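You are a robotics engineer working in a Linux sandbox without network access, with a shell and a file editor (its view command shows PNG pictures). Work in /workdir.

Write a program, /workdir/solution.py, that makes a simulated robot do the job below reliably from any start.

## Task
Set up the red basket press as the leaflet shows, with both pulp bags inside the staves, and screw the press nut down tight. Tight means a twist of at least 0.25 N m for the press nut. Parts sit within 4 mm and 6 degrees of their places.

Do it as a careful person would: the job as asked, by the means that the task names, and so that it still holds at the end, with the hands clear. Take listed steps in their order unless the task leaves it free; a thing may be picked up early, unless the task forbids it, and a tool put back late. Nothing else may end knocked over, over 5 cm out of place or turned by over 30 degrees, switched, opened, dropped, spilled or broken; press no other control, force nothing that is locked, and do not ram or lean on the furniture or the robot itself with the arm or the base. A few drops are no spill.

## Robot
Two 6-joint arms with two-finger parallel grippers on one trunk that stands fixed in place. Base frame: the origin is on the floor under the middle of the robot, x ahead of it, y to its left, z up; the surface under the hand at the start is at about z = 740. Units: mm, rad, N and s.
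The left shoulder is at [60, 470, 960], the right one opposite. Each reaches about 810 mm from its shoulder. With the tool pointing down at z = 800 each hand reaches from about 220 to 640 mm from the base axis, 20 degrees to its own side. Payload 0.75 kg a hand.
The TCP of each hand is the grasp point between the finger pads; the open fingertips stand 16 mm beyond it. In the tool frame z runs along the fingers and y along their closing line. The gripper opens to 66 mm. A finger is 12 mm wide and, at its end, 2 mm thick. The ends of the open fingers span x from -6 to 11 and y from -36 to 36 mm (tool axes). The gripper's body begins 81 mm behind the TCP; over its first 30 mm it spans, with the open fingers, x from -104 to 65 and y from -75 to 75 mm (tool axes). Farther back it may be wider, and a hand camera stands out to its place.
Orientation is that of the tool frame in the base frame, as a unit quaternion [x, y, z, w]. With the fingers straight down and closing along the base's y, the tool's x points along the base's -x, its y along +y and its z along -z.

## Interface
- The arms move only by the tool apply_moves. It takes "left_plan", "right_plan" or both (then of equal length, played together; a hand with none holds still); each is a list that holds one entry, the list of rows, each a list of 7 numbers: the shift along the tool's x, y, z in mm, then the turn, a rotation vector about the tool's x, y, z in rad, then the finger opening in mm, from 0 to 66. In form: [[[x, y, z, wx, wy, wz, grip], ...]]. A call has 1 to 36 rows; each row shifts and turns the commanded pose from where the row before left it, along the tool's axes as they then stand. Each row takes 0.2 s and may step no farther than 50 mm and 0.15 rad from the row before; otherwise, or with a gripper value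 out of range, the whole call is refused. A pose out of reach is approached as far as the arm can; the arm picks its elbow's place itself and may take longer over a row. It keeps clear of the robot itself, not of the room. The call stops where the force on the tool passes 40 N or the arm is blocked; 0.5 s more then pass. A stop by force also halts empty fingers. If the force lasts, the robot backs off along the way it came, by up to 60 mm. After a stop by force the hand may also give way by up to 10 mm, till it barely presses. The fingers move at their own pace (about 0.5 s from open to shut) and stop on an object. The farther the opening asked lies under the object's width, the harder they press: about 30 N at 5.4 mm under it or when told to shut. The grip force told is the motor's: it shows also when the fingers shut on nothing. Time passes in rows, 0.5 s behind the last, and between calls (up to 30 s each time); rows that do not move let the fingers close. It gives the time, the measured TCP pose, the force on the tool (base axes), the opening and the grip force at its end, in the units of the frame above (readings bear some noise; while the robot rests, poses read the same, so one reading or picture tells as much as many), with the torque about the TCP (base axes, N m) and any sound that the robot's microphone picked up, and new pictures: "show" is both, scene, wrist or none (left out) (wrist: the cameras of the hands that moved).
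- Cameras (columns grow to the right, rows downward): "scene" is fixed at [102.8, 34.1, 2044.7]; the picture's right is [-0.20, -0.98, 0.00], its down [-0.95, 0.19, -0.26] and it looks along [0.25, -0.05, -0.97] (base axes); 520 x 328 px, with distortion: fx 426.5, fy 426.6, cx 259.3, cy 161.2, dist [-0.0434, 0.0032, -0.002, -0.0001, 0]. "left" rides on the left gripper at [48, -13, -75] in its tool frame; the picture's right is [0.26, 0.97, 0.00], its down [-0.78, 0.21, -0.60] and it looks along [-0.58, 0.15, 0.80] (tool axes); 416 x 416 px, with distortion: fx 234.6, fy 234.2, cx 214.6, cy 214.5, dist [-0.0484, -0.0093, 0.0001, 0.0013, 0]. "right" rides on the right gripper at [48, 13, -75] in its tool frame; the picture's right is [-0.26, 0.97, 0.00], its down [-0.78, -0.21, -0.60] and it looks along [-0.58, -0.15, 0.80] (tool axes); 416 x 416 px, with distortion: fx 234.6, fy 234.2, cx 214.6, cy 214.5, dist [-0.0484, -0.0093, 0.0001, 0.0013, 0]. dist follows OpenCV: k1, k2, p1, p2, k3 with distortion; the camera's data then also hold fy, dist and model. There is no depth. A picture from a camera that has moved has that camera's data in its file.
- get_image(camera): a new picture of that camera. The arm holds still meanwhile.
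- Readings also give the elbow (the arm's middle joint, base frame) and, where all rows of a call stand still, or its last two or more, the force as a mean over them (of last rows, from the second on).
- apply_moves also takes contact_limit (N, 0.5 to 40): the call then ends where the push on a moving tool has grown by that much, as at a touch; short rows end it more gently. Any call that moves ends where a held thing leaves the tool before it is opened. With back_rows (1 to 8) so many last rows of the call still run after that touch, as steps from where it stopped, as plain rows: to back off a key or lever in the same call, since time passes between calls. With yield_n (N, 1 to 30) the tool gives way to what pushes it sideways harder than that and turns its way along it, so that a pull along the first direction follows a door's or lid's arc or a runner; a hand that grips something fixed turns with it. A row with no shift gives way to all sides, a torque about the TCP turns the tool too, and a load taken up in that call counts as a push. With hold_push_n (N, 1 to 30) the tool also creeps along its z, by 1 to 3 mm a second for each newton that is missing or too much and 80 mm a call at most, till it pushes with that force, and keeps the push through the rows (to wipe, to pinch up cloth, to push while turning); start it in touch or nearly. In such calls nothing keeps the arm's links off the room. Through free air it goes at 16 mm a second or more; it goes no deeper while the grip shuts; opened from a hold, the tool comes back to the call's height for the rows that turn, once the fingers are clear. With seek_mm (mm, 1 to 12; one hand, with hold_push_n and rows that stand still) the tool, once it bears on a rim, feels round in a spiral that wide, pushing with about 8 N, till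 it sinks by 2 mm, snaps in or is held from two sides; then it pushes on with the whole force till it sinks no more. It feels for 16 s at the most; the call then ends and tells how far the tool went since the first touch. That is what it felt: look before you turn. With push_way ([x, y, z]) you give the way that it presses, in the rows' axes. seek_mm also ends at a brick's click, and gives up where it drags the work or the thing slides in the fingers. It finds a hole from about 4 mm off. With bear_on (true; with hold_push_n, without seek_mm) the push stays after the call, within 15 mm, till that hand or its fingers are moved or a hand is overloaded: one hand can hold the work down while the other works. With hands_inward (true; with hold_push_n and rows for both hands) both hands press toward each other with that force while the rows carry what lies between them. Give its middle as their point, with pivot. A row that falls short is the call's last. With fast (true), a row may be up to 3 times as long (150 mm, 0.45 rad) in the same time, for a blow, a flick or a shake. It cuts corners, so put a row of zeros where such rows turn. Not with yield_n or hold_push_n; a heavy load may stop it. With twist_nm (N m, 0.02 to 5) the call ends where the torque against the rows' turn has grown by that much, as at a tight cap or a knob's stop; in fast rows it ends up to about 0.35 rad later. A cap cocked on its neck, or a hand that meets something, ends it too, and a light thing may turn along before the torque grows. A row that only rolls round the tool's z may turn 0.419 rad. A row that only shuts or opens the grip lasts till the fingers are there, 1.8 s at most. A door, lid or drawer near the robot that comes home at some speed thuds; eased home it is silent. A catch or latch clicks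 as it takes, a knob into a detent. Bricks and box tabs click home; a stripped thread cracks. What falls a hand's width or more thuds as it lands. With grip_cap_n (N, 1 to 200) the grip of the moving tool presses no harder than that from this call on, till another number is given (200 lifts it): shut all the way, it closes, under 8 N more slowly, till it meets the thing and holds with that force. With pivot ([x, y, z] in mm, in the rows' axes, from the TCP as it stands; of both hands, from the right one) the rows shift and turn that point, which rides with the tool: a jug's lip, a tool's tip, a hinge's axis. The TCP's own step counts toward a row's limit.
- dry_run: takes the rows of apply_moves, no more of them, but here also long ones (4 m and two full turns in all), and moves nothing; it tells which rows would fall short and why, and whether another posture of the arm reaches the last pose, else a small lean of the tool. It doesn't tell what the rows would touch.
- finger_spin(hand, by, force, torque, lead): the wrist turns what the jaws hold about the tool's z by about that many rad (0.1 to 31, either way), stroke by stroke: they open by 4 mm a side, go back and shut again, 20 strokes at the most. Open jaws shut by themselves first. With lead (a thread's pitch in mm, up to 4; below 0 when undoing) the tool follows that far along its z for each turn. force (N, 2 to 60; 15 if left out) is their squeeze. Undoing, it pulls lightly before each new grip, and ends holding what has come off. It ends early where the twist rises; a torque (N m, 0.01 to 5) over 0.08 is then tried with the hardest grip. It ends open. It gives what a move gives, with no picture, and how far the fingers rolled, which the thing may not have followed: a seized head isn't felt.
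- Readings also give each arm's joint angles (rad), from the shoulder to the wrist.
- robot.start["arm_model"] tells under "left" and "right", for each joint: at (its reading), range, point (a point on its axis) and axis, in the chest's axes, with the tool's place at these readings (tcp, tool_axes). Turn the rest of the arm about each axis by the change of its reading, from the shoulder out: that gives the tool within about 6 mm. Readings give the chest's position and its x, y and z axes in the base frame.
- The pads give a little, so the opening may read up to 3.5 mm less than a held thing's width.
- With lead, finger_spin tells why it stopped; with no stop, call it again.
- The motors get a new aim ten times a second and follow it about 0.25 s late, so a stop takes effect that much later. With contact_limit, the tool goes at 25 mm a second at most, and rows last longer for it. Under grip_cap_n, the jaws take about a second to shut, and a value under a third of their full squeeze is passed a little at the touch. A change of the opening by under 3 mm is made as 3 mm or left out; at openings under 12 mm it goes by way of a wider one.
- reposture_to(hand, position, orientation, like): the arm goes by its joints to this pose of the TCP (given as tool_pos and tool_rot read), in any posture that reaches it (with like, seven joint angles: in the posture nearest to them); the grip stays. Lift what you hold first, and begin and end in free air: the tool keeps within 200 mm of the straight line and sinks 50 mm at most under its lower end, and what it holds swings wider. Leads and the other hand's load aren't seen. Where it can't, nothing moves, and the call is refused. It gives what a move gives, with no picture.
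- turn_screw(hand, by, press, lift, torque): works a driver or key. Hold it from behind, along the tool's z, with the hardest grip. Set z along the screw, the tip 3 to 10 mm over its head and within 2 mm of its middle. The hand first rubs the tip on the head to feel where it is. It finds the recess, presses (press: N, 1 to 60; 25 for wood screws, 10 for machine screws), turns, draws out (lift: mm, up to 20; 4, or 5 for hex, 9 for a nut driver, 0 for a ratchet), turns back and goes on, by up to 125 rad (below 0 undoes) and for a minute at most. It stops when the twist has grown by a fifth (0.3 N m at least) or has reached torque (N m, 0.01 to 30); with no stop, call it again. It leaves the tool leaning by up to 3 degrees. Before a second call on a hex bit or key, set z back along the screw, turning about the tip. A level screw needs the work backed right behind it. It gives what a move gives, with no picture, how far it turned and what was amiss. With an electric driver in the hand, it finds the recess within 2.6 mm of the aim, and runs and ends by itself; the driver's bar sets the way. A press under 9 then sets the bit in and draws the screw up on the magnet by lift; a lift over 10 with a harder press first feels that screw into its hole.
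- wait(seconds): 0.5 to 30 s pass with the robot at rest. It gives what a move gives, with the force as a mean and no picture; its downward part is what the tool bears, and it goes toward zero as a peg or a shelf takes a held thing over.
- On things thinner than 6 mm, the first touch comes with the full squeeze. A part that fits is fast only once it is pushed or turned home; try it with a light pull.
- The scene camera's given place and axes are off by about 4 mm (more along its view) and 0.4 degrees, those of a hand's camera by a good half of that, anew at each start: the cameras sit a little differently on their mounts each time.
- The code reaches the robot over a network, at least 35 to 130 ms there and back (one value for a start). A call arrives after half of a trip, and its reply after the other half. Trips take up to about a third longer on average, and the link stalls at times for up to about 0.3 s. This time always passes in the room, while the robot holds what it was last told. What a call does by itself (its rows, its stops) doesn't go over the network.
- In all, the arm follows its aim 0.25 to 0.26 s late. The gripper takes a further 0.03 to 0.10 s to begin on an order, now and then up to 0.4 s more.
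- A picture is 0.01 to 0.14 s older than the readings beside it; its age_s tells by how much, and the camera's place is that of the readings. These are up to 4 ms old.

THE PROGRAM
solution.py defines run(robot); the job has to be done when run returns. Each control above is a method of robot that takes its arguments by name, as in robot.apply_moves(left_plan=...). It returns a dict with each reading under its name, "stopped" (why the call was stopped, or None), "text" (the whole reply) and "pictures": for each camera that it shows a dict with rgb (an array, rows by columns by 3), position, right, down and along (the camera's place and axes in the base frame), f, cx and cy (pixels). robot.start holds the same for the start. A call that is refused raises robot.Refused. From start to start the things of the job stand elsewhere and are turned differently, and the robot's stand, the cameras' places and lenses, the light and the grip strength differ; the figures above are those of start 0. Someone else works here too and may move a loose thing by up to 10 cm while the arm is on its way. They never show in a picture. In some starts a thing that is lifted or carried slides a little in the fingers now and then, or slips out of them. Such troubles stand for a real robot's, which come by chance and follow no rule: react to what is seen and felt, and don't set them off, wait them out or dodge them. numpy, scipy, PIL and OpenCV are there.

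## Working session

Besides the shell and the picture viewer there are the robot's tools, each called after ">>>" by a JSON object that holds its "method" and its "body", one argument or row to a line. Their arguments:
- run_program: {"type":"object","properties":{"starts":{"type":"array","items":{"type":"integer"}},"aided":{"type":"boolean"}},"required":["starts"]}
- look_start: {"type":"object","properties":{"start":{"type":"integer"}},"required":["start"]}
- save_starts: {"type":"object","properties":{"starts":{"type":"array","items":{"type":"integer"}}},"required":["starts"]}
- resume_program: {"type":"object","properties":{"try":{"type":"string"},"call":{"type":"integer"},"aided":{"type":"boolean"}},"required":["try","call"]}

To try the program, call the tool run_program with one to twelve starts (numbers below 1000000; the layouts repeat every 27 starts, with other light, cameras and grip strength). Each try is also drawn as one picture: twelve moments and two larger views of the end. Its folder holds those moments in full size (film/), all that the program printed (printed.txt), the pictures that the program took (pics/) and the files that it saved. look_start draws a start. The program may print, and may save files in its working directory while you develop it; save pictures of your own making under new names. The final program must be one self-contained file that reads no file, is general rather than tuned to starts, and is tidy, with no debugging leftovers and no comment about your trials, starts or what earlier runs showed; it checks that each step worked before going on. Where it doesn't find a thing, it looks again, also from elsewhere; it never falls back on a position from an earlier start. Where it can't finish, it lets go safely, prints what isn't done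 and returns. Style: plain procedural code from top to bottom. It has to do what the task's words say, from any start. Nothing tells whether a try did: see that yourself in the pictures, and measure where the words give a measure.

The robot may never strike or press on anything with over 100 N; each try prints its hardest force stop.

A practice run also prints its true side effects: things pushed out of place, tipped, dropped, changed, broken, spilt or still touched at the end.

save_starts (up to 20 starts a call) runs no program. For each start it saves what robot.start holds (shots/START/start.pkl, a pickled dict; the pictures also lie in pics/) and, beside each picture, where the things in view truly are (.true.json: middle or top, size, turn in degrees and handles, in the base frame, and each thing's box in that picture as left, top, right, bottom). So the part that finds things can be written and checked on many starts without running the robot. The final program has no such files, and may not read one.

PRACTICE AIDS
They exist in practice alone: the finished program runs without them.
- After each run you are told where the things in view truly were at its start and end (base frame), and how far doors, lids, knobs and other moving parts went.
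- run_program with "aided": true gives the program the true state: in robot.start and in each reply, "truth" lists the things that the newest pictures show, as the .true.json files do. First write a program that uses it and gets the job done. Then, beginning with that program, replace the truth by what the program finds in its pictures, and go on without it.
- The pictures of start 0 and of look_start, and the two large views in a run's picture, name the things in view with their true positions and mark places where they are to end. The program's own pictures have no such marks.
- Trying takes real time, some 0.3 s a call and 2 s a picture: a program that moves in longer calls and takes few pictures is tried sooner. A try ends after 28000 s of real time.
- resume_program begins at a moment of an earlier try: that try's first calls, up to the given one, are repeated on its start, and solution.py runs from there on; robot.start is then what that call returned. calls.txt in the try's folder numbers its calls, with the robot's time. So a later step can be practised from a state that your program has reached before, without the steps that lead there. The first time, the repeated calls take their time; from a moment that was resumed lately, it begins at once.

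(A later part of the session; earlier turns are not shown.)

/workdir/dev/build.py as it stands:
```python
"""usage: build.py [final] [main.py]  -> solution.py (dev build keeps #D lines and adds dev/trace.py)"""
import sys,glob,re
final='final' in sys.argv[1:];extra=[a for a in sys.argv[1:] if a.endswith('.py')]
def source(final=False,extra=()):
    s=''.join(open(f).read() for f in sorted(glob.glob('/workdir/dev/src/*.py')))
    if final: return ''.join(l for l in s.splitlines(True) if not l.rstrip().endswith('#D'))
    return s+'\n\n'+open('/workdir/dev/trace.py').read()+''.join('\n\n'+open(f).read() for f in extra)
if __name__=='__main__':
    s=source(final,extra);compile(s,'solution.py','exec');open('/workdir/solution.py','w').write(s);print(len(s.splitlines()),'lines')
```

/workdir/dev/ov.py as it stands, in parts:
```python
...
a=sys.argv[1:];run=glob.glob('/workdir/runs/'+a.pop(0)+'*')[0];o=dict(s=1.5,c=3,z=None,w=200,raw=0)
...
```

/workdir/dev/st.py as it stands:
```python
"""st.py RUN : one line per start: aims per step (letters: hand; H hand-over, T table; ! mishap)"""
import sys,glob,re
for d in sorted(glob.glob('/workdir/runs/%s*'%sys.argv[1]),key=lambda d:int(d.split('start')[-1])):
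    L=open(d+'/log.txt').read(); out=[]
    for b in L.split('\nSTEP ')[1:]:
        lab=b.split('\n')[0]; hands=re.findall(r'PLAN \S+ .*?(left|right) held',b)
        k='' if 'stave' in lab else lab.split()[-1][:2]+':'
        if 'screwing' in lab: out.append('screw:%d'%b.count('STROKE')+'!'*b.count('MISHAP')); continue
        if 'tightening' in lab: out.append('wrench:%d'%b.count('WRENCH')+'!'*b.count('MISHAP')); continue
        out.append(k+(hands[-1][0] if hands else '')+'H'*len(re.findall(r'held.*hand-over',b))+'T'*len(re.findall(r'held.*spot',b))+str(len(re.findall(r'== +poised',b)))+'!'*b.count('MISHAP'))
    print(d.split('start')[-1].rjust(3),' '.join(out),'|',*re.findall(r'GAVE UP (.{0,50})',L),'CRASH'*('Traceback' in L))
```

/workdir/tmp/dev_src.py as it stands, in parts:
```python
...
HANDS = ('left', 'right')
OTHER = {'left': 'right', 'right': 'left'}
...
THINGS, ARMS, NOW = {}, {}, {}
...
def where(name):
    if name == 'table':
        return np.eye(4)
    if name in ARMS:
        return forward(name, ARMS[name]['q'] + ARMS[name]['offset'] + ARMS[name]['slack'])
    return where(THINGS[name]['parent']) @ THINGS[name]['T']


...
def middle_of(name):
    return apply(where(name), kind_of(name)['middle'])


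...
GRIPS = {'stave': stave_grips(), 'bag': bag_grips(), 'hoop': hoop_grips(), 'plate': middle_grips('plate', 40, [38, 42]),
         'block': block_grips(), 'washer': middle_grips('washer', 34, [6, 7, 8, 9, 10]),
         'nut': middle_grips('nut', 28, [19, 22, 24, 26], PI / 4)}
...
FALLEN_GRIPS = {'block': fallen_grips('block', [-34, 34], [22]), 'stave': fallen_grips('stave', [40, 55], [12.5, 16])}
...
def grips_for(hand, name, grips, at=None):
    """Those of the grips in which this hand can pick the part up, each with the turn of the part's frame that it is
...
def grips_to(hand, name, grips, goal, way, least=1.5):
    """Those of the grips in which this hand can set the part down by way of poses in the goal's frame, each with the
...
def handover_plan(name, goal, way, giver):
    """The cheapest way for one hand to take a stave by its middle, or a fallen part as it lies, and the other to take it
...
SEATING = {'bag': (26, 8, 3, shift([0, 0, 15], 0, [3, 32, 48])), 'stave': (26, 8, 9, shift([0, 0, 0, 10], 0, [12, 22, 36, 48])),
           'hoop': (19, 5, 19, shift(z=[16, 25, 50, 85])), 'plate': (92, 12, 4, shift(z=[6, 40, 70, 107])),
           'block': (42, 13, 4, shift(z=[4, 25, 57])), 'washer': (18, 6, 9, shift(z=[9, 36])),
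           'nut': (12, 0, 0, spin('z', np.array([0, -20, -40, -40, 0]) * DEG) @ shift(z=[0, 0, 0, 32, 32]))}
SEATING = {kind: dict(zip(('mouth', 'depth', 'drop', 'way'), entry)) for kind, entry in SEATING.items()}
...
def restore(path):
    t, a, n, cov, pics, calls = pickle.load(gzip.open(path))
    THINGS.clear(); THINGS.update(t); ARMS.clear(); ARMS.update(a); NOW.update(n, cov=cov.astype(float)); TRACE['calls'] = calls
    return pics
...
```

>>> {"method": "run_program", "body": {
  "starts": [223,232,243,244,245,246,247,248,249,251,252,254]
}}

```text
start 223: the program ran to its end; ended at 2032 s after 913 calls; force stops 0; side effects: none; picture: runs/048_start223/film.png
truly, at the start (base frame, mm): oak stave middle [349.0, 289.0, 803.0], turned -100.0 degrees; oak stave middle [340.0, 239.0, 803.0], turned -100.0 degrees; oak stave middle [332.0, 190.0, 803.0], turned -100.0 degrees; oak stave middle [414.0, 277.0, 803.0], turned -100.0 degrees; oak stave middle [405.0, 228.0, 803.0], turned -100.0 degrees; oak stave middle [397.0, 178.0, 803.0], turned -100.0 degrees; oak stave middle [479.0, 265.0, 803.0], turned -100.0 degrees; oak stave middle [470.0, 216.0, 803.0], turned -100.0 degrees; oak stave middle [461.0, 167.0, 803.0], turned -100.0 degrees; oak stave middle [544.0, 253.0, 803.0], turned -100.0 degrees; oak stave middle [535.0, 204.0, 803.0], turned -100.0 degrees; oak stave middle [526.0, 155.0, 803.0], turned -100.0 degrees; pulp bag middle [323.0, -8.0, 775.0], turned 60.0 degrees; pulp bag middle [338.0, -121.0, 775.0], turned -54.0 degrees; iron hoop middle [495.0, -279.0, 751.0], turned 178.0 degrees; pressing plate middle [301.0, -250.0, 765.0], turned -169.0 degrees
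truly, at the end (base frame, mm): oak stave middle [526.0, -50.0, 825.0], turned -90.0 degrees; oak stave middle [470.0, 6.0, 825.0], turned 180.0 degrees; oak stave middle [414.0, -50.0, 825.0], turned 90.0 degrees; oak stave middle [519.0, -21.0, 825.0], turned -60.0 degrees; oak stave middle [519.0, -78.0, 825.0], turned -120.0 degrees; oak stave middle [421.0, -78.0, 825.0], turned -60.0 degrees; oak stave middle [498.0, -1.0, 825.0], turned 150.0 degrees; oak stave middle [422.0, -22.0, 825.0], turned -120.0 degrees; oak stave middle [470.0, -106.0, 825.0], turned -180.0 degrees; oak stave middle [442.0, -2.0, 825.0], turned -150.0 degrees; oak stave middle [498.0, -98.0, 825.0], turned -150.0 degrees; oak stave middle [442.0, -98.0, 825.0], turned -30.0 degrees; pulp bag middle [445.0, -53.0, 805.0], turned 90.0 degrees; pulp bag middle [496.0, -48.0, 805.0], turned -89.0 degrees; iron hoop middle [471.0, -51.0, 872.0], turned 76.0 degrees; pressing plate middle [470.0, -49.0, 865.0], turned 100.0 degrees
The press is set up and its nut is tight.

start 232: the program ran to its end; ended at 2014 s after 913 calls; force stops 0; side effects: none; picture: runs/048_start232/film.png
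truly, at the start (base frame, mm): oak stave middle [353.0, 160.0, 803.0], turned -93.0 degrees; oak stave middle [351.0, 110.0, 803.0], turned -93.0 degrees; oak stave middle [349.0, 60.0, 803.0], turned -93.0 degrees; oak stave middle [419.0, 156.0, 803.0], turned -93.0 degrees; oak stave middle [417.0, 107.0, 803.0], turned -93.0 degrees; oak stave middle [415.0, 57.0, 803.0], turned -93.0 degrees; oak stave middle [485.0, 153.0, 803.0], turned -93.0 degrees; oak stave middle [483.0, 103.0, 803.0], turned -93.0 degrees; oak stave middle [481.0, 54.0, 803.0], turned -93.0 degrees; oak stave middle [551.0, 150.0, 803.0], turned -93.0 degrees; oak stave middle [549.0, 100.0, 803.0], turned -93.0 degrees; oak stave middle [546.0, 50.0, 803.0], turned -93.0 degrees; pulp bag middle [429.0, -58.0, 775.0], turned -104.0 degrees; pulp bag middle [363.0, -209.0, 775.0], turned -179.0 degrees; iron hoop middle [575.0, -306.0, 751.0], turned -105.0 degrees; pressing plate middle [384.0, -358.0, 765.0], turned 134.0 degrees
truly, at the end (base frame, mm): oak stave middle [568.0, -178.0, 825.0], turned -120.0 degrees; oak stave middle [492.0, -102.0, 825.0], turned -150.0 degrees; oak stave middle [472.0, -178.0, 825.0], turned -60.0 degrees; oak stave middle [548.0, -198.0, 825.0], turned -150.0 degrees; oak stave middle [472.0, -122.0, 825.0], turned -120.0 degrees; oak stave middle [492.0, -199.0, 825.0], turned 150.0 degrees; oak stave middle [520.0, -206.0, 825.0], turned -180.0 degrees; oak stave middle [464.0, -150.0, 825.0], turned -90.0 degrees; oak stave middle [548.0, -101.0, 825.0], turned 149.0 degrees; oak stave middle [520.0, -94.0, 825.0], turned -180.0 degrees; oak stave middle [568.0, -122.0, 825.0], turned -60.0 degrees; oak stave middle [576.0, -150.0,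 825.0], turned -90.0 degrees; pulp bag middle [493.0, -148.0, 805.0], turned 89.0 degrees; pulp bag middle [546.0, -150.0, 805.0], turned -89.0 degrees; iron hoop middle [518.0, -150.0, 872.0], turned -137.0 degrees; pressing plate middle [521.0, -150.0, 865.0], turned 38.0 degrees
The press is set up and its nut is tight.

start 243: the program ran to its end; ended at 1997 s after 893 calls; force stops 0; side effects: none; picture: runs/048_start243/film.png
truly, at the start (base frame, mm): oak stave middle [411.0, 277.0, 803.0], turned -94.0 degrees; oak stave middle [407.0, 227.0, 803.0], turned -94.0 degrees; oak stave middle [404.0, 177.0, 803.0], turned -94.0 degrees; oak stave middle [477.0, 272.0, 803.0], turned -94.0 degrees; oak stave middle [473.0, 222.0, 803.0], turned -94.0 degrees; oak stave middle [470.0, 172.0, 803.0], turned -94.0 degrees; oak stave middle [542.0, 267.0, 803.0], turned -94.0 degrees; oak stave middle [539.0, 218.0, 803.0], turned -94.0 degrees; oak stave middle [535.0, 168.0, 803.0], turned -94.0 degrees; oak stave middle [608.0, 263.0, 803.0], turned -94.0 degrees; oak stave middle [605.0, 213.0, 803.0], turned -94.0 degrees; oak stave middle [601.0, 163.0, 803.0], turned -94.0 degrees; pulp bag middle [466.0, 80.0, 775.0], turned -166.0 degrees; pulp bag middle [310.0, -55.0, 775.0], turned -52.0 degrees; iron hoop middle [559.0, -224.0, 751.0], turned 7.0 degrees; pressing plate middle [393.0, -203.0, 765.0], turned 99.0 degrees
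truly, at the end (base frame, mm): oak stave middle [498.0, -1.0, 825.0], turned -30.0 degrees; oak stave middle [498.0, -98.0, 825.0], turned -151.0 degrees; oak stave middle [414.0, -50.0, 825.0], turned -90.0 degrees; oak stave middle [470.0, 6.0, 825.0], turned 0.0 degrees; oak stave middle [470.0, -105.0, 825.0], turned -180.0 degrees; oak stave middle [442.0, -1.0, 825.0], turned -150.0 degrees; oak stave middle [422.0, -22.0, 825.0], turned -120.0 degrees; oak stave middle [422.0, -78.0, 825.0], turned -60.0 degrees; oak stave middle [526.0, -50.0, 825.0], turned -91.0 degrees; oak stave middle [518.0, -77.0, 825.0], turned -121.0 degrees; oak stave middle [518.0, -22.0, 825.0], turned -60.0 degrees; pulp bag middle [445.0, -52.0, 805.0], turned 91.0 degrees; pulp bag middle [496.0, -52.0, 805.0], turned -89.0 degrees; iron hoop middle [468.0, -48.0, 872.0], turned 40.0 degrees; pressing plate middle [470.0, -50.0, 865.0], turned 38.0 degrees; pressing block middle [471.0, -49.0, 902.0], turned 90.0 degrees
The press is set up and its nut is tight.

start 244: the program ran to its end; ended at 1978 s after 881 calls; force stops 0; side effects: none; picture: runs/048_start244/film.png
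truly, at the start (base frame, mm): oak stave middle [329.0, 205.0, 803.0], turned -94.0 degrees; oak stave middle [325.0, 155.0, 803.0], turned -94.0 degrees; oak stave middle [321.0, 105.0, 803.0], turned -94.0 degrees; oak stave middle [395.0, 200.0, 803.0], turned -94.0 degrees; oak stave middle [391.0, 150.0, 803.0], turned -94.0 degrees; oak stave middle [387.0, 100.0, 803.0], turned -94.0 degrees; oak stave middle [460.0, 195.0, 803.0], turned -94.0 degrees; oak stave middle [456.0, 145.0, 803.0], turned -94.0 degrees; oak stave middle [453.0, 95.0, 803.0], turned -94.0 degrees; oak stave middle [526.0, 190.0, 803.0], turned -94.0 degrees; oak stave middle [522.0, 140.0, 803.0], turned -94.0 degrees; oak stave middle [518.0, 90.0, 803.0], turned -94.0 degrees; pulp bag middle [352.0, -37.0, 775.0], turned 169.0 degrees; pulp bag middle [397.0, -171.0, 775.0], turned -94.0 degrees; iron hoop middle [511.0, -324.0, 751.0], turned -97.0 degrees; pressing plate middle [361.0, -298.0, 765.0], turned 69.0 degrees
truly, at the end (base frame, mm): oak stave middle [548.0, -51.0, 825.0], turned -30.0 degrees; oak stave middle [492.0, -51.0, 825.0], turned -150.0 degrees; oak stave middle [471.0, -128.0, 825.0], turned 120.0 degrees; oak stave middle [568.0, -72.0, 825.0], turned -60.0 degrees; oak stave middle [548.0, -149.0, 825.0], turned -150.0 degrees; oak stave middle [471.0, -72.0, 825.0], turned -120.0 degrees; oak stave middle [520.0, -44.0, 825.0], turned 180.0 degrees; oak stave middle [520.0, -156.0, 825.0], turned 180.0 degrees; oak stave middle [464.0, -100.0, 825.0], turned -90.0 degrees; oak stave middle [568.0, -128.0, 825.0], turned -119.0 degrees; oak stave middle [492.0, -149.0, 825.0], turned 150.0 degrees; oak stave middle [576.0, -100.0, 825.0],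 turned -90.0 degrees; pulp bag middle [546.0, -100.0, 805.0], turned -90.0 degrees; pulp bag middle [495.0, -98.0, 805.0], turned 89.0 degrees; iron hoop middle [519.0, -101.0, 872.0], turned 126.0 degrees; pressing plate middle [521.0, -100.0, 865.0], turned -8.0 degrees
The press is set up and its nut is tight.

start 245: the program ran to its end; ended at 2039 s after 906 calls; force stops 0; side effects: none; picture: runs/048_start245/film.png
truly, at the start (base frame, mm): oak stave middle [447.0, 329.0, 803.0], turned -93.0 degrees; oak stave middle [444.0, 279.0, 803.0], turned -93.0 degrees; oak stave middle [442.0, 229.0, 803.0], turned -93.0 degrees; oak stave middle [513.0, 325.0, 803.0], turned -93.0 degrees; oak stave middle [510.0, 275.0, 803.0], turned -93.0 degrees; oak stave middle [507.0, 225.0, 803.0], turned -93.0 degrees; oak stave middle [579.0, 321.0, 803.0], turned -93.0 degrees; oak stave middle [576.0, 271.0, 803.0], turned -93.0 degrees; oak stave middle [573.0, 222.0, 803.0], turned -93.0 degrees; oak stave middle [645.0, 317.0, 803.0], turned -93.0 degrees; oak stave middle [642.0, 268.0, 803.0], turned -93.0 degrees; oak stave middle [639.0, 218.0, 803.0], turned -93.0 degrees; pulp bag middle [354.0, 124.0, 775.0], turned -136.0 degrees; pulp bag middle [351.0, -8.0, 775.0], turned 14.0 degrees; iron hoop middle [547.0, -160.0, 751.0], turned -110.0 degrees; pressing plate middle [390.0, -185.0, 765.0], turned -8.0 degrees
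truly, at the end (base frame, mm): oak stave middle [576.0, 50.0, 825.0], turned -90.0 degrees; oak stave middle [520.0, -6.0, 825.0], turned 0.0 degrees; oak stave middle [520.0, 106.0, 825.0], turned -180.0 degrees; oak stave middle [569.0, 78.0, 825.0], turned 120.0 degrees; oak stave middle [492.0, 2.0, 825.0], turned -30.0 degrees; oak stave middle [548.0, 98.0, 825.0], turned -31.0 degrees; oak stave middle [471.0, 22.0, 825.0], turned -60.0 degrees; oak stave middle [464.0, 50.0, 825.0], turned 90.0 degrees; oak stave middle [472.0, 78.0, 825.0], turned -120.0 degrees; oak stave middle [569.0, 22.0, 825.0], turned -120.0 degrees; iron hoop middle [519.0, 50.0, 872.0], turned -52.0 degrees; pressing plate middle [521.0, 49.0, 865.0], turned 25.0 degrees; pressing block middle [521.0, 50.0, 902.0], turned 90.0 degrees; thrust washer middle [520.0, 50.0, 917.0], turned -83.0 degrees; press nut middle [520.0, 50.0, 931.0], turned 104.0 degrees; pusher block middle [360.0, 675.0, 755.0], turned -90.0 degrees
The press is set up and its nut is tight.

start 246: the program ran to its end; ended at 1923 s after 900 calls; force stops 0; side effects: none; picture: runs/048_start246/film.png
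truly, at the start (base frame, mm): oak stave middle [452.0, 268.0, 803.0], turned -67.0 degrees; oak stave middle [471.0, 221.0, 803.0], turned -67.0 degrees; oak stave middle [491.0, 175.0, 803.0], turned -67.0 degrees; oak stave middle [513.0, 293.0, 803.0], turned -67.0 degrees; oak stave middle [532.0, 247.0, 803.0], turned -67.0 degrees; oak stave middle [552.0, 201.0, 803.0], turned -67.0 degrees; oak stave middle [574.0, 319.0, 803.0], turned -67.0 degrees; oak stave middle [593.0, 272.0, 803.0], turned -67.0 degrees; oak stave middle [613.0, 226.0, 803.0], turned -67.0 degrees; oak stave middle [635.0, 344.0, 803.0], turned -67.0 degrees; oak stave middle [654.0, 298.0, 803.0], turned -67.0 degrees; oak stave middle [673.0, 252.0, 803.0], turned -67.0 degrees; pulp bag middle [323.0, 114.0, 775.0], turned 168.0 degrees; pulp bag middle [334.0, -87.0, 775.0], turned -55.0 degrees; iron hoop middle [503.0, -186.0, 751.0], turned 76.0 degrees; pressing plate middle [342.0, -212.0, 765.0], turned -98.0 degrees
truly, at the end (base frame, mm): oak stave middle [442.0, -48.0, 825.0], turned 150.0 degrees; oak stave middle [518.0, 28.0, 825.0], turned -60.0 degrees; oak stave middle [470.0, 56.0, 825.0], turned 0.0 degrees; oak stave middle [526.0, 0.0, 825.0], turned -90.0 degrees; oak stave middle [414.0, 0.0, 825.0], turned -90.0 degrees; oak stave middle [498.0, 49.0, 825.0], turned -30.0 degrees; oak stave middle [422.0, -28.0, 825.0], turned -60.0 degrees; oak stave middle [498.0, -48.0, 825.0], turned -150.0 degrees; oak stave middle [519.0, -28.0, 825.0], turned -120.0 degrees; iron hoop middle [469.0, 0.0, 872.0], turned 116.0 degrees; pressing plate middle [471.0, 0.0, 865.0], turned -158.0 degrees; pressing block middle [471.0, 0.0, 902.0], turned 90.0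 degrees; thrust washer middle [470.0, 0.0, 917.0], turned -97.0 degrees; press nut middle [470.0, 0.0, 931.0], turned 119.0 degrees; pusher block middle [310.0, 625.0, 755.0], turned -90.0 degrees; wing nut middle [395.0, 615.0, 751.0], turned -90.0 degrees
The press is set up and its nut is tight.

start 247: the program ran to its end; ended at 1991 s after 892 calls; force stops 0; side effects: none; picture: runs/048_start247/film.png
truly, at the start (base frame, mm): oak stave middle [340.0, 201.0, 803.0], turned -70.0 degrees; oak stave middle [356.0, 154.0, 803.0], turned -70.0 degrees; oak stave middle [373.0, 107.0, 803.0], turned -70.0 degrees; oak stave middle [402.0, 223.0, 803.0], turned -70.0 degrees; oak stave middle [419.0, 176.0, 803.0], turned -70.0 degrees; oak stave middle [436.0, 129.0, 803.0], turned -70.0 degrees; oak stave middle [464.0, 245.0, 803.0], turned -70.0 degrees; oak stave middle [481.0, 198.0, 803.0], turned -70.0 degrees; oak stave middle [498.0, 151.0, 803.0], turned -70.0 degrees; oak stave middle [526.0, 268.0, 803.0], turned -70.0 degrees; oak stave middle [543.0, 221.0, 803.0], turned -70.0 degrees; oak stave middle [560.0, 174.0, 803.0], turned -70.0 degrees; pulp bag middle [370.0, 8.0, 775.0], turned -135.0 degrees; pulp bag middle [323.0, -108.0, 775.0], turned 99.0 degrees; iron hoop middle [554.0, -260.0, 751.0], turned 143.0 degrees; pressing plate middle [346.0, -269.0, 765.0], turned 177.0 degrees
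truly, at the end (base frame, mm): oak stave middle [421.0, -78.0, 825.0], turned -60.0 degrees; oak stave middle [442.0, -98.0, 825.0], turned 150.0 degrees; oak stave middle [519.0, -22.0, 825.0], turned 120.0 degrees; oak stave middle [470.0, -106.0, 825.0], turned -179.0 degrees; oak stave middle [414.0, -50.0, 825.0], turned -90.0 degrees; oak stave middle [518.0, -78.0, 825.0], turned -120.0 degrees; oak stave middle [422.0, -22.0, 825.0], turned -120.0 degrees; oak stave middle [526.0, -50.0, 825.0], turned -90.0 degrees; oak stave middle [498.0, -98.0, 825.0], turned -150.0 degrees; iron hoop middle [471.0, -50.0, 872.0], turned -95.0 degrees; pressing plate middle [470.0, -49.0, 865.0], turned 115.0 degrees; pressing block middle [471.0, -49.0, 902.0], turned 91.0 degrees; thrust washer middle [471.0, -49.0, 917.0], turned 163.0 degrees; press nut middle [470.0, -50.0, 931.0], turned 11.0 degrees; pusher block middle [310.0, 575.0, 755.0], turned -90.0 degrees; wing nut middle [395.0, 565.0, 751.0], turned -90.0 degrees
The press is set up and its nut is tight.

start 248: the program ran to its end; ended at 1915 s after 869 calls; force stops 0; side effects: none; picture: runs/048_start248/film.png
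truly, at the start (base frame, mm): oak stave middle [317.0, 274.0, 803.0], turned -95.0 degrees; oak stave middle [313.0, 224.0, 803.0], turned -95.0 degrees; oak stave middle [309.0, 174.0, 803.0], turned -95.0 degrees; oak stave middle [383.0, 268.0, 803.0], turned -95.0 degrees; oak stave middle [379.0, 219.0, 803.0], turned -95.0 degrees; oak stave middle [375.0, 169.0, 803.0], turned -95.0 degrees; oak stave middle [449.0, 263.0, 803.0], turned -95.0 degrees; oak stave middle [445.0, 213.0, 803.0], turned -95.0 degrees; oak stave middle [441.0, 164.0, 803.0], turned -95.0 degrees; oak stave middle [514.0, 258.0, 803.0], turned -95.0 degrees; oak stave middle [510.0, 208.0, 803.0], turned -95.0 degrees; oak stave middle [506.0, 158.0, 803.0], turned -95.0 degrees; pulp bag middle [312.0, 26.0, 775.0], turned 98.0 degrees; pulp bag middle [294.0, -113.0, 775.0], turned 108.0 degrees; iron hoop middle [507.0, -240.0, 751.0], turned -9.0 degrees; pressing plate middle [338.0, -246.0, 765.0], turned -82.0 degrees
truly, at the end (base frame, mm): oak stave middle [526.0, -50.0, 825.0], turned -90.0 degrees; oak stave middle [470.0, 6.0, 825.0], turned 180.0 degrees; oak stave middle [414.0, -50.0, 825.0], turned -90.0 degrees; oak stave middle [518.0, -78.0, 825.0], turned -120.0 degrees; oak stave middle [442.0, -1.0, 825.0], turned -150.0 degrees; oak stave middle [421.0, -78.0, 825.0], turned -60.0 degrees; oak stave middle [498.0, -99.0, 825.0], turned -150.0 degrees; oak stave middle [442.0, -98.0, 825.0], turned -30.0 degrees; oak stave middle [422.0, -22.0, 825.0], turned -120.0 degrees; oak stave middle [470.0, -106.0, 825.0], turned -180.0 degrees; iron hoop middle [468.0, -52.0, 872.0], turned -129.0 degrees; pressing plate middle [470.0, -49.0, 865.0], turned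 -171.0 degrees; pressing block middle [471.0, -50.0, 902.0], turned -91.0 degrees; thrust washer middle [470.0, -51.0, 917.0], turned 116.0 degrees; press nut middle [470.0, -50.0, 931.0], turned 12.0 degrees; pusher block middle [310.0, 575.0, 755.0], turned -90.0 degrees
The press is set up and its nut is tight.

start 249: the program ran to its end; ended at 1291 s after 478 calls; force stops 0; side effects: none; picture: runs/048_start249/film.png
truly, at the start (base frame, mm): oak stave middle [411.0, 274.0, 803.0], turned -95.0 degrees; oak stave middle [406.0, 224.0, 803.0], turned -95.0 degrees; oak stave middle [402.0, 175.0, 803.0], turned -95.0 degrees; oak stave middle [477.0, 268.0, 803.0], turned -95.0 degrees; oak stave middle [472.0, 219.0, 803.0], turned -95.0 degrees; oak stave middle [468.0, 169.0, 803.0], turned -95.0 degrees; oak stave middle [542.0, 263.0, 803.0], turned -95.0 degrees; oak stave middle [538.0, 213.0, 803.0], turned -95.0 degrees; oak stave middle [534.0, 163.0, 803.0], turned -95.0 degrees; oak stave middle [608.0, 257.0, 803.0], turned -95.0 degrees; oak stave middle [604.0, 207.0, 803.0], turned -95.0 degrees; oak stave middle [599.0, 157.0, 803.0], turned -95.0 degrees; pulp bag middle [337.0, 231.0, 775.0], turned 92.0 degrees; pulp bag middle [380.0, -17.0, 775.0], turned -116.0 degrees; iron hoop middle [556.0, -260.0, 751.0], turned -170.0 degrees; pressing plate middle [356.0, -205.0, 765.0], turned -158.0 degrees
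truly, at the end (base frame, mm): oak stave middle [520.0, 6.0, 825.0], turned 0.0 degrees; oak stave middle [548.0, -99.0, 825.0], turned -150.0 degrees; oak stave middle [471.0, -22.0, 825.0], turned -120.0 degrees; oak stave middle [576.0, -50.0, 825.0], turned -90.0 degrees; oak stave middle [520.0, -106.0, 825.0], turned 180.0 degrees; oak stave middle [396.0, -114.0, 745.0], turned -149.0 degrees; oak stave middle [492.0, -1.0, 825.0], turned -150.0 degrees; oak stave middle [492.0, -98.0, 825.0], turned -30.0 degrees; oak stave middle [530.0, 163.0, 803.0], turned -94.0 degrees; oak stave middle [568.0, -78.0, 825.0], turned -120.0 degrees; oak stave middle [569.0, -22.0, 825.0], turned -60.0 degrees; oak stave middle [548.0, -2.0, 825.0], turned -30.0 degrees; pulp bag middle [494.0, -51.0, 805.0], turned 90.0 degrees; pulp bag middle [546.0, -49.0, 805.0], turned -90.0 degrees; iron hoop middle [556.0, -260.0, 751.0], turned -170.0 degrees; pressing plate middle [356.0, -205.0, 765.0], turned -158.0 degrees
Not done: stave 11 of 12 and all that follows, because no hand can bring the stave 3 to its place.

start 251: the program ran to its end; ended at 1806 s after 824 calls; force stops 0; side effects: none; picture: runs/048_start251/film.png
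truly, at the start (base frame, mm): oak stave middle [425.0, 323.0, 803.0], turned -86.0 degrees; oak stave middle [429.0, 273.0, 803.0], turned -86.0 degrees; oak stave middle [432.0, 223.0, 803.0], turned -86.0 degrees; oak stave middle [491.0, 327.0, 803.0], turned -86.0 degrees; oak stave middle [495.0, 277.0, 803.0], turned -86.0 degrees; oak stave middle [498.0, 227.0, 803.0], turned -86.0 degrees; oak stave middle [557.0, 331.0, 803.0], turned -86.0 degrees; oak stave middle [560.0, 282.0, 803.0], turned -86.0 degrees; oak stave middle [564.0, 232.0, 803.0], turned -86.0 degrees; oak stave middle [623.0, 336.0, 803.0], turned -86.0 degrees; oak stave middle [626.0, 286.0, 803.0], turned -86.0 degrees; oak stave middle [630.0, 236.0, 803.0], turned -86.0 degrees; pulp bag middle [348.0, 133.0, 775.0], turned -27.0 degrees; pulp bag middle [269.0, -3.0, 775.0], turned 74.0 degrees; iron hoop middle [430.0, -205.0, 751.0], turned 8.0 degrees; pressing plate middle [280.0, -213.0, 765.0], turned -7.0 degrees
truly, at the end (base frame, mm): oak stave middle [421.0, 28.0, 825.0], turned 60.0 degrees; oak stave middle [518.0, 28.0, 825.0], turned 120.0 degrees; oak stave middle [470.0, -56.0, 825.0], turned 180.0 degrees; oak stave middle [422.0, -28.0, 825.0], turned 120.0 degrees; oak stave middle [526.0, 0.0, 825.0], turned -90.0 degrees; oak stave middle [414.0, 0.0, 825.0], turned -90.0 degrees; oak stave middle [498.0, -48.0, 825.0], turned -150.0 degrees; oak stave middle [442.0, 48.0, 825.0], turned 30.0 degrees; oak stave middle [518.0, -28.0, 825.0], turned -120.0 degrees; iron hoop middle [470.0, -2.0, 872.0], turned -68.0 degrees; pressing plate middle [469.0, -1.0, 865.0], turned -81.0 degrees; pressing block middle [469.0, -1.0, 902.0], turned -90.0 degrees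; thrust washer middle [469.0, 0.0, 917.0], turned -99.0 degrees; press nut middle [470.0, 0.0, 931.0], turned -159.0 degrees; pusher block middle [310.0, 625.0, 755.0], turned -90.0 degrees; wing nut middle [395.0, 615.0, 751.0], turned -90.0 degrees
The press is set up and its nut is tight.

start 252: the program ran to its end; ended at 1815 s after 839 calls; force stops 0; side effects: none; picture: runs/048_start252/film.png
truly, at the start (base frame, mm): oak stave middle [381.0, 294.0, 803.0], turned -70.0 degrees; oak stave middle [398.0, 247.0, 803.0], turned -70.0 degrees; oak stave middle [416.0, 200.0, 803.0], turned -70.0 degrees; oak stave middle [443.0, 317.0, 803.0], turned -70.0 degrees; oak stave middle [460.0, 270.0, 803.0], turned -70.0 degrees; oak stave middle [478.0, 223.0, 803.0], turned -70.0 degrees; oak stave middle [505.0, 340.0, 803.0], turned -70.0 degrees; oak stave middle [522.0, 293.0, 803.0], turned -70.0 degrees; oak stave middle [540.0, 246.0, 803.0], turned -70.0 degrees; oak stave middle [567.0, 363.0, 803.0], turned -70.0 degrees; oak stave middle [584.0, 316.0, 803.0], turned -70.0 degrees; oak stave middle [602.0, 269.0, 803.0], turned -70.0 degrees; pulp bag middle [265.0, 246.0, 775.0], turned 105.0 degrees; pulp bag middle [303.0, -14.0, 775.0], turned -92.0 degrees; iron hoop middle [481.0, -218.0, 751.0], turned -21.0 degrees; pressing plate middle [310.0, -248.0, 765.0], turned -73.0 degrees
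truly, at the end (base frame, mm): oak stave middle [526.0, 0.0, 825.0], turned -90.0 degrees; oak stave middle [422.0, -28.0, 825.0], turned 120.0 degrees; oak stave middle [498.0, 48.0, 825.0], turned 150.0 degrees; oak stave middle [498.0, -48.0, 825.0], turned -150.0 degrees; oak stave middle [442.0, -48.0, 825.0], turned -30.0 degrees; oak stave middle [518.0, 28.0, 825.0], turned -60.0 degrees; oak stave middle [518.0, -28.0, 825.0], turned -120.0 degrees; iron hoop middle [470.0, 0.0, 872.0], turned 145.0 degrees; pressing plate middle [469.0, 1.0, 865.0], turned -133.0 degrees; pressing block middle [469.0, -1.0, 902.0], turned 90.0 degrees; thrust washer middle [470.0, 0.0, 917.0], turned -125.0 degrees; press nut middle [470.0, 0.0, 931.0], turned -157.0 degrees; pusher block middle [310.0, 625.0, 755.0], turned -90.0 degrees; wing nut middle [395.0, 615.0, 751.0], turned -90.0 degrees; wing nut middle [460.0, 615.0, 751.0], turned -90.0 degrees; washer rest middle [538.0, -359.0, 751.0], turned -79.0 degrees
The press is set up and its nut is tight.

start 254: the program ran to its end; ended at 2123 s after 890 calls; force stops 0; side effects: none; picture: runs/048_start254/film.png
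truly, at the start (base frame, mm): oak stave middle [363.0, 219.0, 803.0], turned -81.0 degrees; oak stave middle [371.0, 170.0, 803.0], turned -81.0 degrees; oak stave middle [378.0, 120.0, 803.0], turned -81.0 degrees; oak stave middle [428.0, 229.0, 803.0], turned -81.0 degrees; oak stave middle [436.0, 180.0, 803.0], turned -81.0 degrees; oak stave middle [444.0, 131.0, 803.0], turned -81.0 degrees; oak stave middle [493.0, 240.0, 803.0], turned -81.0 degrees; oak stave middle [501.0, 190.0, 803.0], turned -81.0 degrees; oak stave middle [509.0, 141.0, 803.0], turned -81.0 degrees; oak stave middle [559.0, 250.0, 803.0], turned -81.0 degrees; oak stave middle [566.0, 201.0, 803.0], turned -81.0 degrees; oak stave middle [574.0, 151.0, 803.0], turned -81.0 degrees; pulp bag middle [314.0, -118.0, 775.0], turned -147.0 degrees; pulp bag middle [321.0, -372.0, 775.0], turned -7.0 degrees; iron hoop middle [539.0, -271.0, 751.0], turned 82.0 degrees; pressing plate middle [339.0, -257.0, 765.0], turned -28.0 degrees
truly, at the end (base frame, mm): oak stave middle [414.0, -100.0, 825.0], turned -90.0 degrees; oak stave middle [442.0, -51.0, 825.0], turned -150.0 degrees; oak stave middle [421.0, -128.0, 825.0], turned -60.0 degrees; oak stave middle [470.0, -44.0, 825.0], turned 0.0 degrees; oak stave middle [470.0, -156.0, 825.0], turned -180.0 degrees; oak stave middle [442.0, -149.0, 825.0], turned 150.0 degrees; oak stave middle [518.0, -128.0, 825.0], turned -120.0 degrees; oak stave middle [498.0, -148.0, 825.0], turned -150.0 degrees; oak stave middle [421.0, -72.0, 825.0], turned -120.0 degrees; oak stave middle [526.0, -100.0, 825.0], turned -90.0 degrees; oak stave middle [519.0, -72.0, 825.0], turned -60.0 degrees; oak stave middle [498.0, -51.0, 825.0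], turned -30.0 degrees; pulp bag middle [445.0, -99.0, 805.0], turned 90.0 degrees; pulp bag middle [496.0, -100.0, 805.0], turned -88.0 degrees; iron hoop middle [468.0, -99.0, 872.0], turned 128.0 degrees; pressing plate middle [470.0, -99.0, 865.0], turned -120.0 degrees
The press is set up and its nut is tight.
```

```bash
cd /workdir && export OMP_NUM_THREADS=1 OPENBLAS_NUM_THREADS=1; cp -r dev/src tmp/src_048; python dev/st.py 048 | cut -c1-330; echo; grep -n "MISHAP\|PLAN\|find\|STEP\|GAVE" runs/048_start249/log.txt | tail -32 | cut -c1-200
```

```text
223 ba:r1 ba:l1 l1 l1 l1 l3 rH1 rH1 rH1 rH1 l1 r1 rH1 rH1 ho:r1 pl:r1 bl:r1 wa:r1 screw:25 | 
232 ba:r1 ba:rT1 rH1 r1 r1 rH1 r1 rH1 rH1 r1 rH1 r1 r1 r1 ho:r1 pl:r1! bl:r1 wa:r1! screw:25! | 
243 ba:r1 ba:l1 l1 rH1 l1 l1 l1 rH1 rH1 rH1! rH1 r1 l1 rH1 ho:r1 pl:r1 bl:r1 wa:r1 screw:25 | 
244 ba:r1 ba:r1 l1 r1 l1 rH1 rH1 r1 rH1 rH1 rH1 r1 r1 rH1 ho:r1 pl:r1!! bl:r1 wa:r1 screw:25 | 
245 ba:l1 ba:l1! l2 l1 rH1 l1 l1 l1 l1 l1 l1 l1 l1 lT1 ho:r1 pl:l1! bl:r1 wa:r1 screw:25! | 
246 ba:r1 ba:l1 l1 rH1 l1 l1 rH1 l1 l1 l1 l1 l1 l1 l1 ho:r1!! pl:r1 bl:r1 wa:r1 screw:27 | 
247 ba:r1 ba:l1 l1 rH1 l1 l1 l1 rH1 rH1 rH1 rH1 l1 r1 rH1 ho:r1 pl:r1 bl:r1 wa:r1 screw:25! | 
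248 ba:r1 ba:r1 l1 rH1 l1 l1 l1 rH1 rH1 rH1 r1 r1 rH1 rH1 ho:r1 pl:r1 bl:r1 wa:r1 screw:25 | 
249 ba:l1 ba:l1 rH1 rH1 l1 l2 l2! rH1 rH1 rH1 l1 r1 l0!!!!!!! | no hand can bring the stave 3 to its place 
251 ba:l1 ba:l1 l1 rH1 l1 l1 rH1 l1 l1 l1 l1 l1 l1 l1 ho:r1 pl:r1 bl:r1 wa:r1 screw:25 | 
252 ba:l1 ba:l1 rH1 rH1 l1 l1 rH1 l1 l1 l2 l1 l1 l1 l1 ho:r1 pl:r1 bl:r1 wa:r1 screw:26 | 
254 ba:r1 ba:r1 l1 rH1 rH1 l1 l1 rH1 rH1 r1 rH1 rH1 r1 rH1 ho:r1 pl:r1 bl:r1 wa:r1 screw:25 | 

708:STEP stave 6 of 12
709:PLAN #287 stave 8 left pick cost 3.4 t80 z55 w9 -> hand-over t30 z95 w9
726:PLAN #296 stave 8 left held cost 2.8 t80 z56 w9 -> hand-over t30 z95 w9
744:PLAN #305 stave 8 right held cost 0.0 t30 z95 w9
788:STEP stave 7 of 12
789:PLAN #323 stave 1 left pick cost 3.9 t75 z55 w9 -> hand-over t20 z95 w9
806:PLAN #332 stave 1 left held cost 3.1 t75 z55 w9 -> hand-over t20 z95 w9
824:PLAN #341 stave 1 right held cost 0.2 t20 z95 w9
862:STEP stave 8 of 12
863:PLAN #356 stave 4 left pick cost 3.7 t75 z55 w9 -> hand-over t20 z95 w9
880:PLAN #365 stave 4 left held cost 2.9 t75 z54 w9 -> hand-over t20 z95 w9
896:PLAN #373 stave 4 right held cost 0.0 t20 z95 w9
934:STEP stave 9 of 12
935:PLAN #388 stave 7 left pick cost 2.4 t80 z80 w9
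952:PLAN #397 stave 7 left held cost 0.0 t80 z79 w9
1001:STEP stave 10 of 12
1002:PLAN #417 stave 0 right pick cost 4.9 t75 z88 w9
1019:PLAN #426 stave 0 right held cost 1.3 t75 z87 w9
1071:STEP stave 11 of 12
1072:PLAN #447 stave 3 left pick cost 1.4 t40 z95 w9
1089:PLAN #456 stave 3 left held cost 0.4 t40 z95 w9
1093:MISHAP #457 the left arm was stopped (stopped in row 12 (left hand): the held thing left the tool; the commanded pose is now the measured one)
1105:  find stave 3 0.07 (array([420., -46., 740.]), 94)
1106:  find stave 3 0.08 (array([420., -46., 740.]), 94)
1107:  find stave 3 0.3 (array([362., -63., 745.]), -156)
1113:MISHAP #465 no hand can bring the stave 3 to its place
1120:MISHAP #467 no hand can bring the stave 3 to its place
1127:MISHAP #469 no hand can bring the stave 3 to its place
1134:MISHAP #471 no hand can bring the stave 3 to its place
1141:MISHAP #473 no hand can bring the stave 3 to its place
1148:MISHAP #475 no hand can bring the stave 3 to its place
1150:GAVE UP no hand can bring the stave 3 to its place
```

```bash
cd /workdir && export OMP_NUM_THREADS=1 OPENBLAS_NUM_THREADS=1 && grep -H "MISHAP" runs/048_*/log.txt | grep -v start249 | cut -c1-220; grep -H MISHAP runs/048_start249/log.txt | head -2; cat > tmp/t5.py <<'EOF'
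exec(open('dev/dl.py').read())
import time
restore('/workdir/runs/048_start249/ck/mishap0465.gz'); NOW['unknown up to']=0
name,seat=NOW['at work on']; goal=where('base')@seat; way=SEATING['stave']['way']
print(where(name), middle_of(name), goal)
om=meeting_pose
def meeting_pose(*a):
    r=om(*a); print('  meeting', a[1], r is not None); return r
print(len(FALLEN_GRIPS['stave']['T']))
for giver in HANDS:
    g=grips_for(giver,name,FALLEN_GRIPS['stave']); t=grips_to(OTHER[giver],name,GRIPS['stave'],goal,way)
    print(giver,len(g['T']),len(t['T']))
    t0=time.time(); p=handover_plan(name,goal,way,giver); print(giver,p['cost'],time.time()-t0)
EOF
python tmp/t5.py 2>&1 | cut -c1-200 | head -60; python dev/ov.py 048_start249 -w 600 461 463 464 2>&1 | tail -3; grep -n "picture" runs/048_start249/log.txt | tail -14
```

```text
runs/048_start232/log.txt:MISHAP #517 the plate has moved in the fingers
runs/048_start232/log.txt:MISHAP #580 the right arm was stopped (stopped in row 6 (right hand): the held thing left the tool; the commanded pose is now the measured one)
runs/048_start232/log.txt:MISHAP #636 the nut has moved in the fingers
runs/048_start243/log.txt:MISHAP #317 the stave 4 is not where it was
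runs/048_start244/log.txt:MISHAP #481 the right arm was stopped (stopped in row 8 (right hand): the held thing left the tool; the commanded pose is now the measured one)
runs/048_start244/log.txt:MISHAP #492 the plate is not where it was
runs/048_start245/log.txt:MISHAP #60 the bag 0 is not where it was
runs/048_start245/log.txt:MISHAP #493 the right arm was stopped (stopped in row 9 (right hand): the held thing left the tool; the commanded pose is now the measured one)
runs/048_start245/log.txt:MISHAP #623 the nut did not catch the thread
runs/048_start246/log.txt:MISHAP #438 the right arm was stopped (stopped in row 3 (right hand): the held thing left the tool; the commanded pose is now the measured one)
runs/048_start246/log.txt:MISHAP #449 the hoop is not where it was
runs/048_start247/log.txt:MISHAP #602 the nut did not catch the thread
runs/048_start249/log.txt:MISHAP #262 the stave 2 has moved in the fingers
runs/048_start249/log.txt:MISHAP #457 the left arm was stopped (stopped in row 12 (left hand): the held thing left the tool; the commanded pose is now the measured one)
[[ -0.     0.86   0.51 361.3 ]
 [ -0.     0.51  -0.86 -63.37]
 [ -1.    -0.    -0.   744.99]
 [  0.     0.     0.     1.  ]] [ 389.21 -110.77  744.98] [[ -0.87   0.5   -0.   465.55]
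 [ -0.5   -0.87   0.   -75.25]
 [  0.     0.     1.   769.97]
 [  0.     0.     0.     1.  ]]
144
left 0 104
left inf 0.9349944591522217
right 0 19
right inf 0.19433116912841797
    f=files[calls.index(c)];rgb=np.array(Image.open(f).convert('RGB'));F=[x for x in fits if x[0]==c];sc=o['s'];off=np.zeros(2)
            ~~~~~~~~~~~^^^
ValueError: 464 is not in list
1007:  picture #421 ['right']
1022:  picture #428 ['right']
1032:  picture #432 ['right']
1038:  picture #434 ['left']
1065:  picture #447 ['right']
1077:  picture #451 ['left']
1098:  picture #461 ['scene']
1102:  picture #463 ['right']
1109:  picture #465 ['right']
1116:  picture #467 ['right']
1123:  picture #469 ['right']
1130:  picture #471 ['right']
1137:  picture #473 ['right']
1144:  picture #475 ['right']
```

```bash
cd /workdir && export OMP_NUM_THREADS=1 OPENBLAS_NUM_THREADS=1 && python dev/ov.py 048_start249 461 463 465 2>&1 | tail -3; grep -c "left the tool" runs/04[5-8]*/log.txt | grep -v ":0"
```

```text
runs/045_start108/log.txt:6
runs/045_start112/log.txt:8
runs/045_start114/log.txt:2
runs/045_start115/log.txt:2
runs/045_start122/log.txt:2
runs/045_start124/log.txt:16
runs/045_start134/log.txt:13
runs/046_start231/log.txt:4
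runs/046_start237/log.txt:2
runs/046_start241/log.txt:5
runs/048_start232/log.txt:2
runs/048_start244/log.txt:2
runs/048_start245/log.txt:3
runs/048_start246/log.txt:3
runs/048_start249/log.txt:3
```

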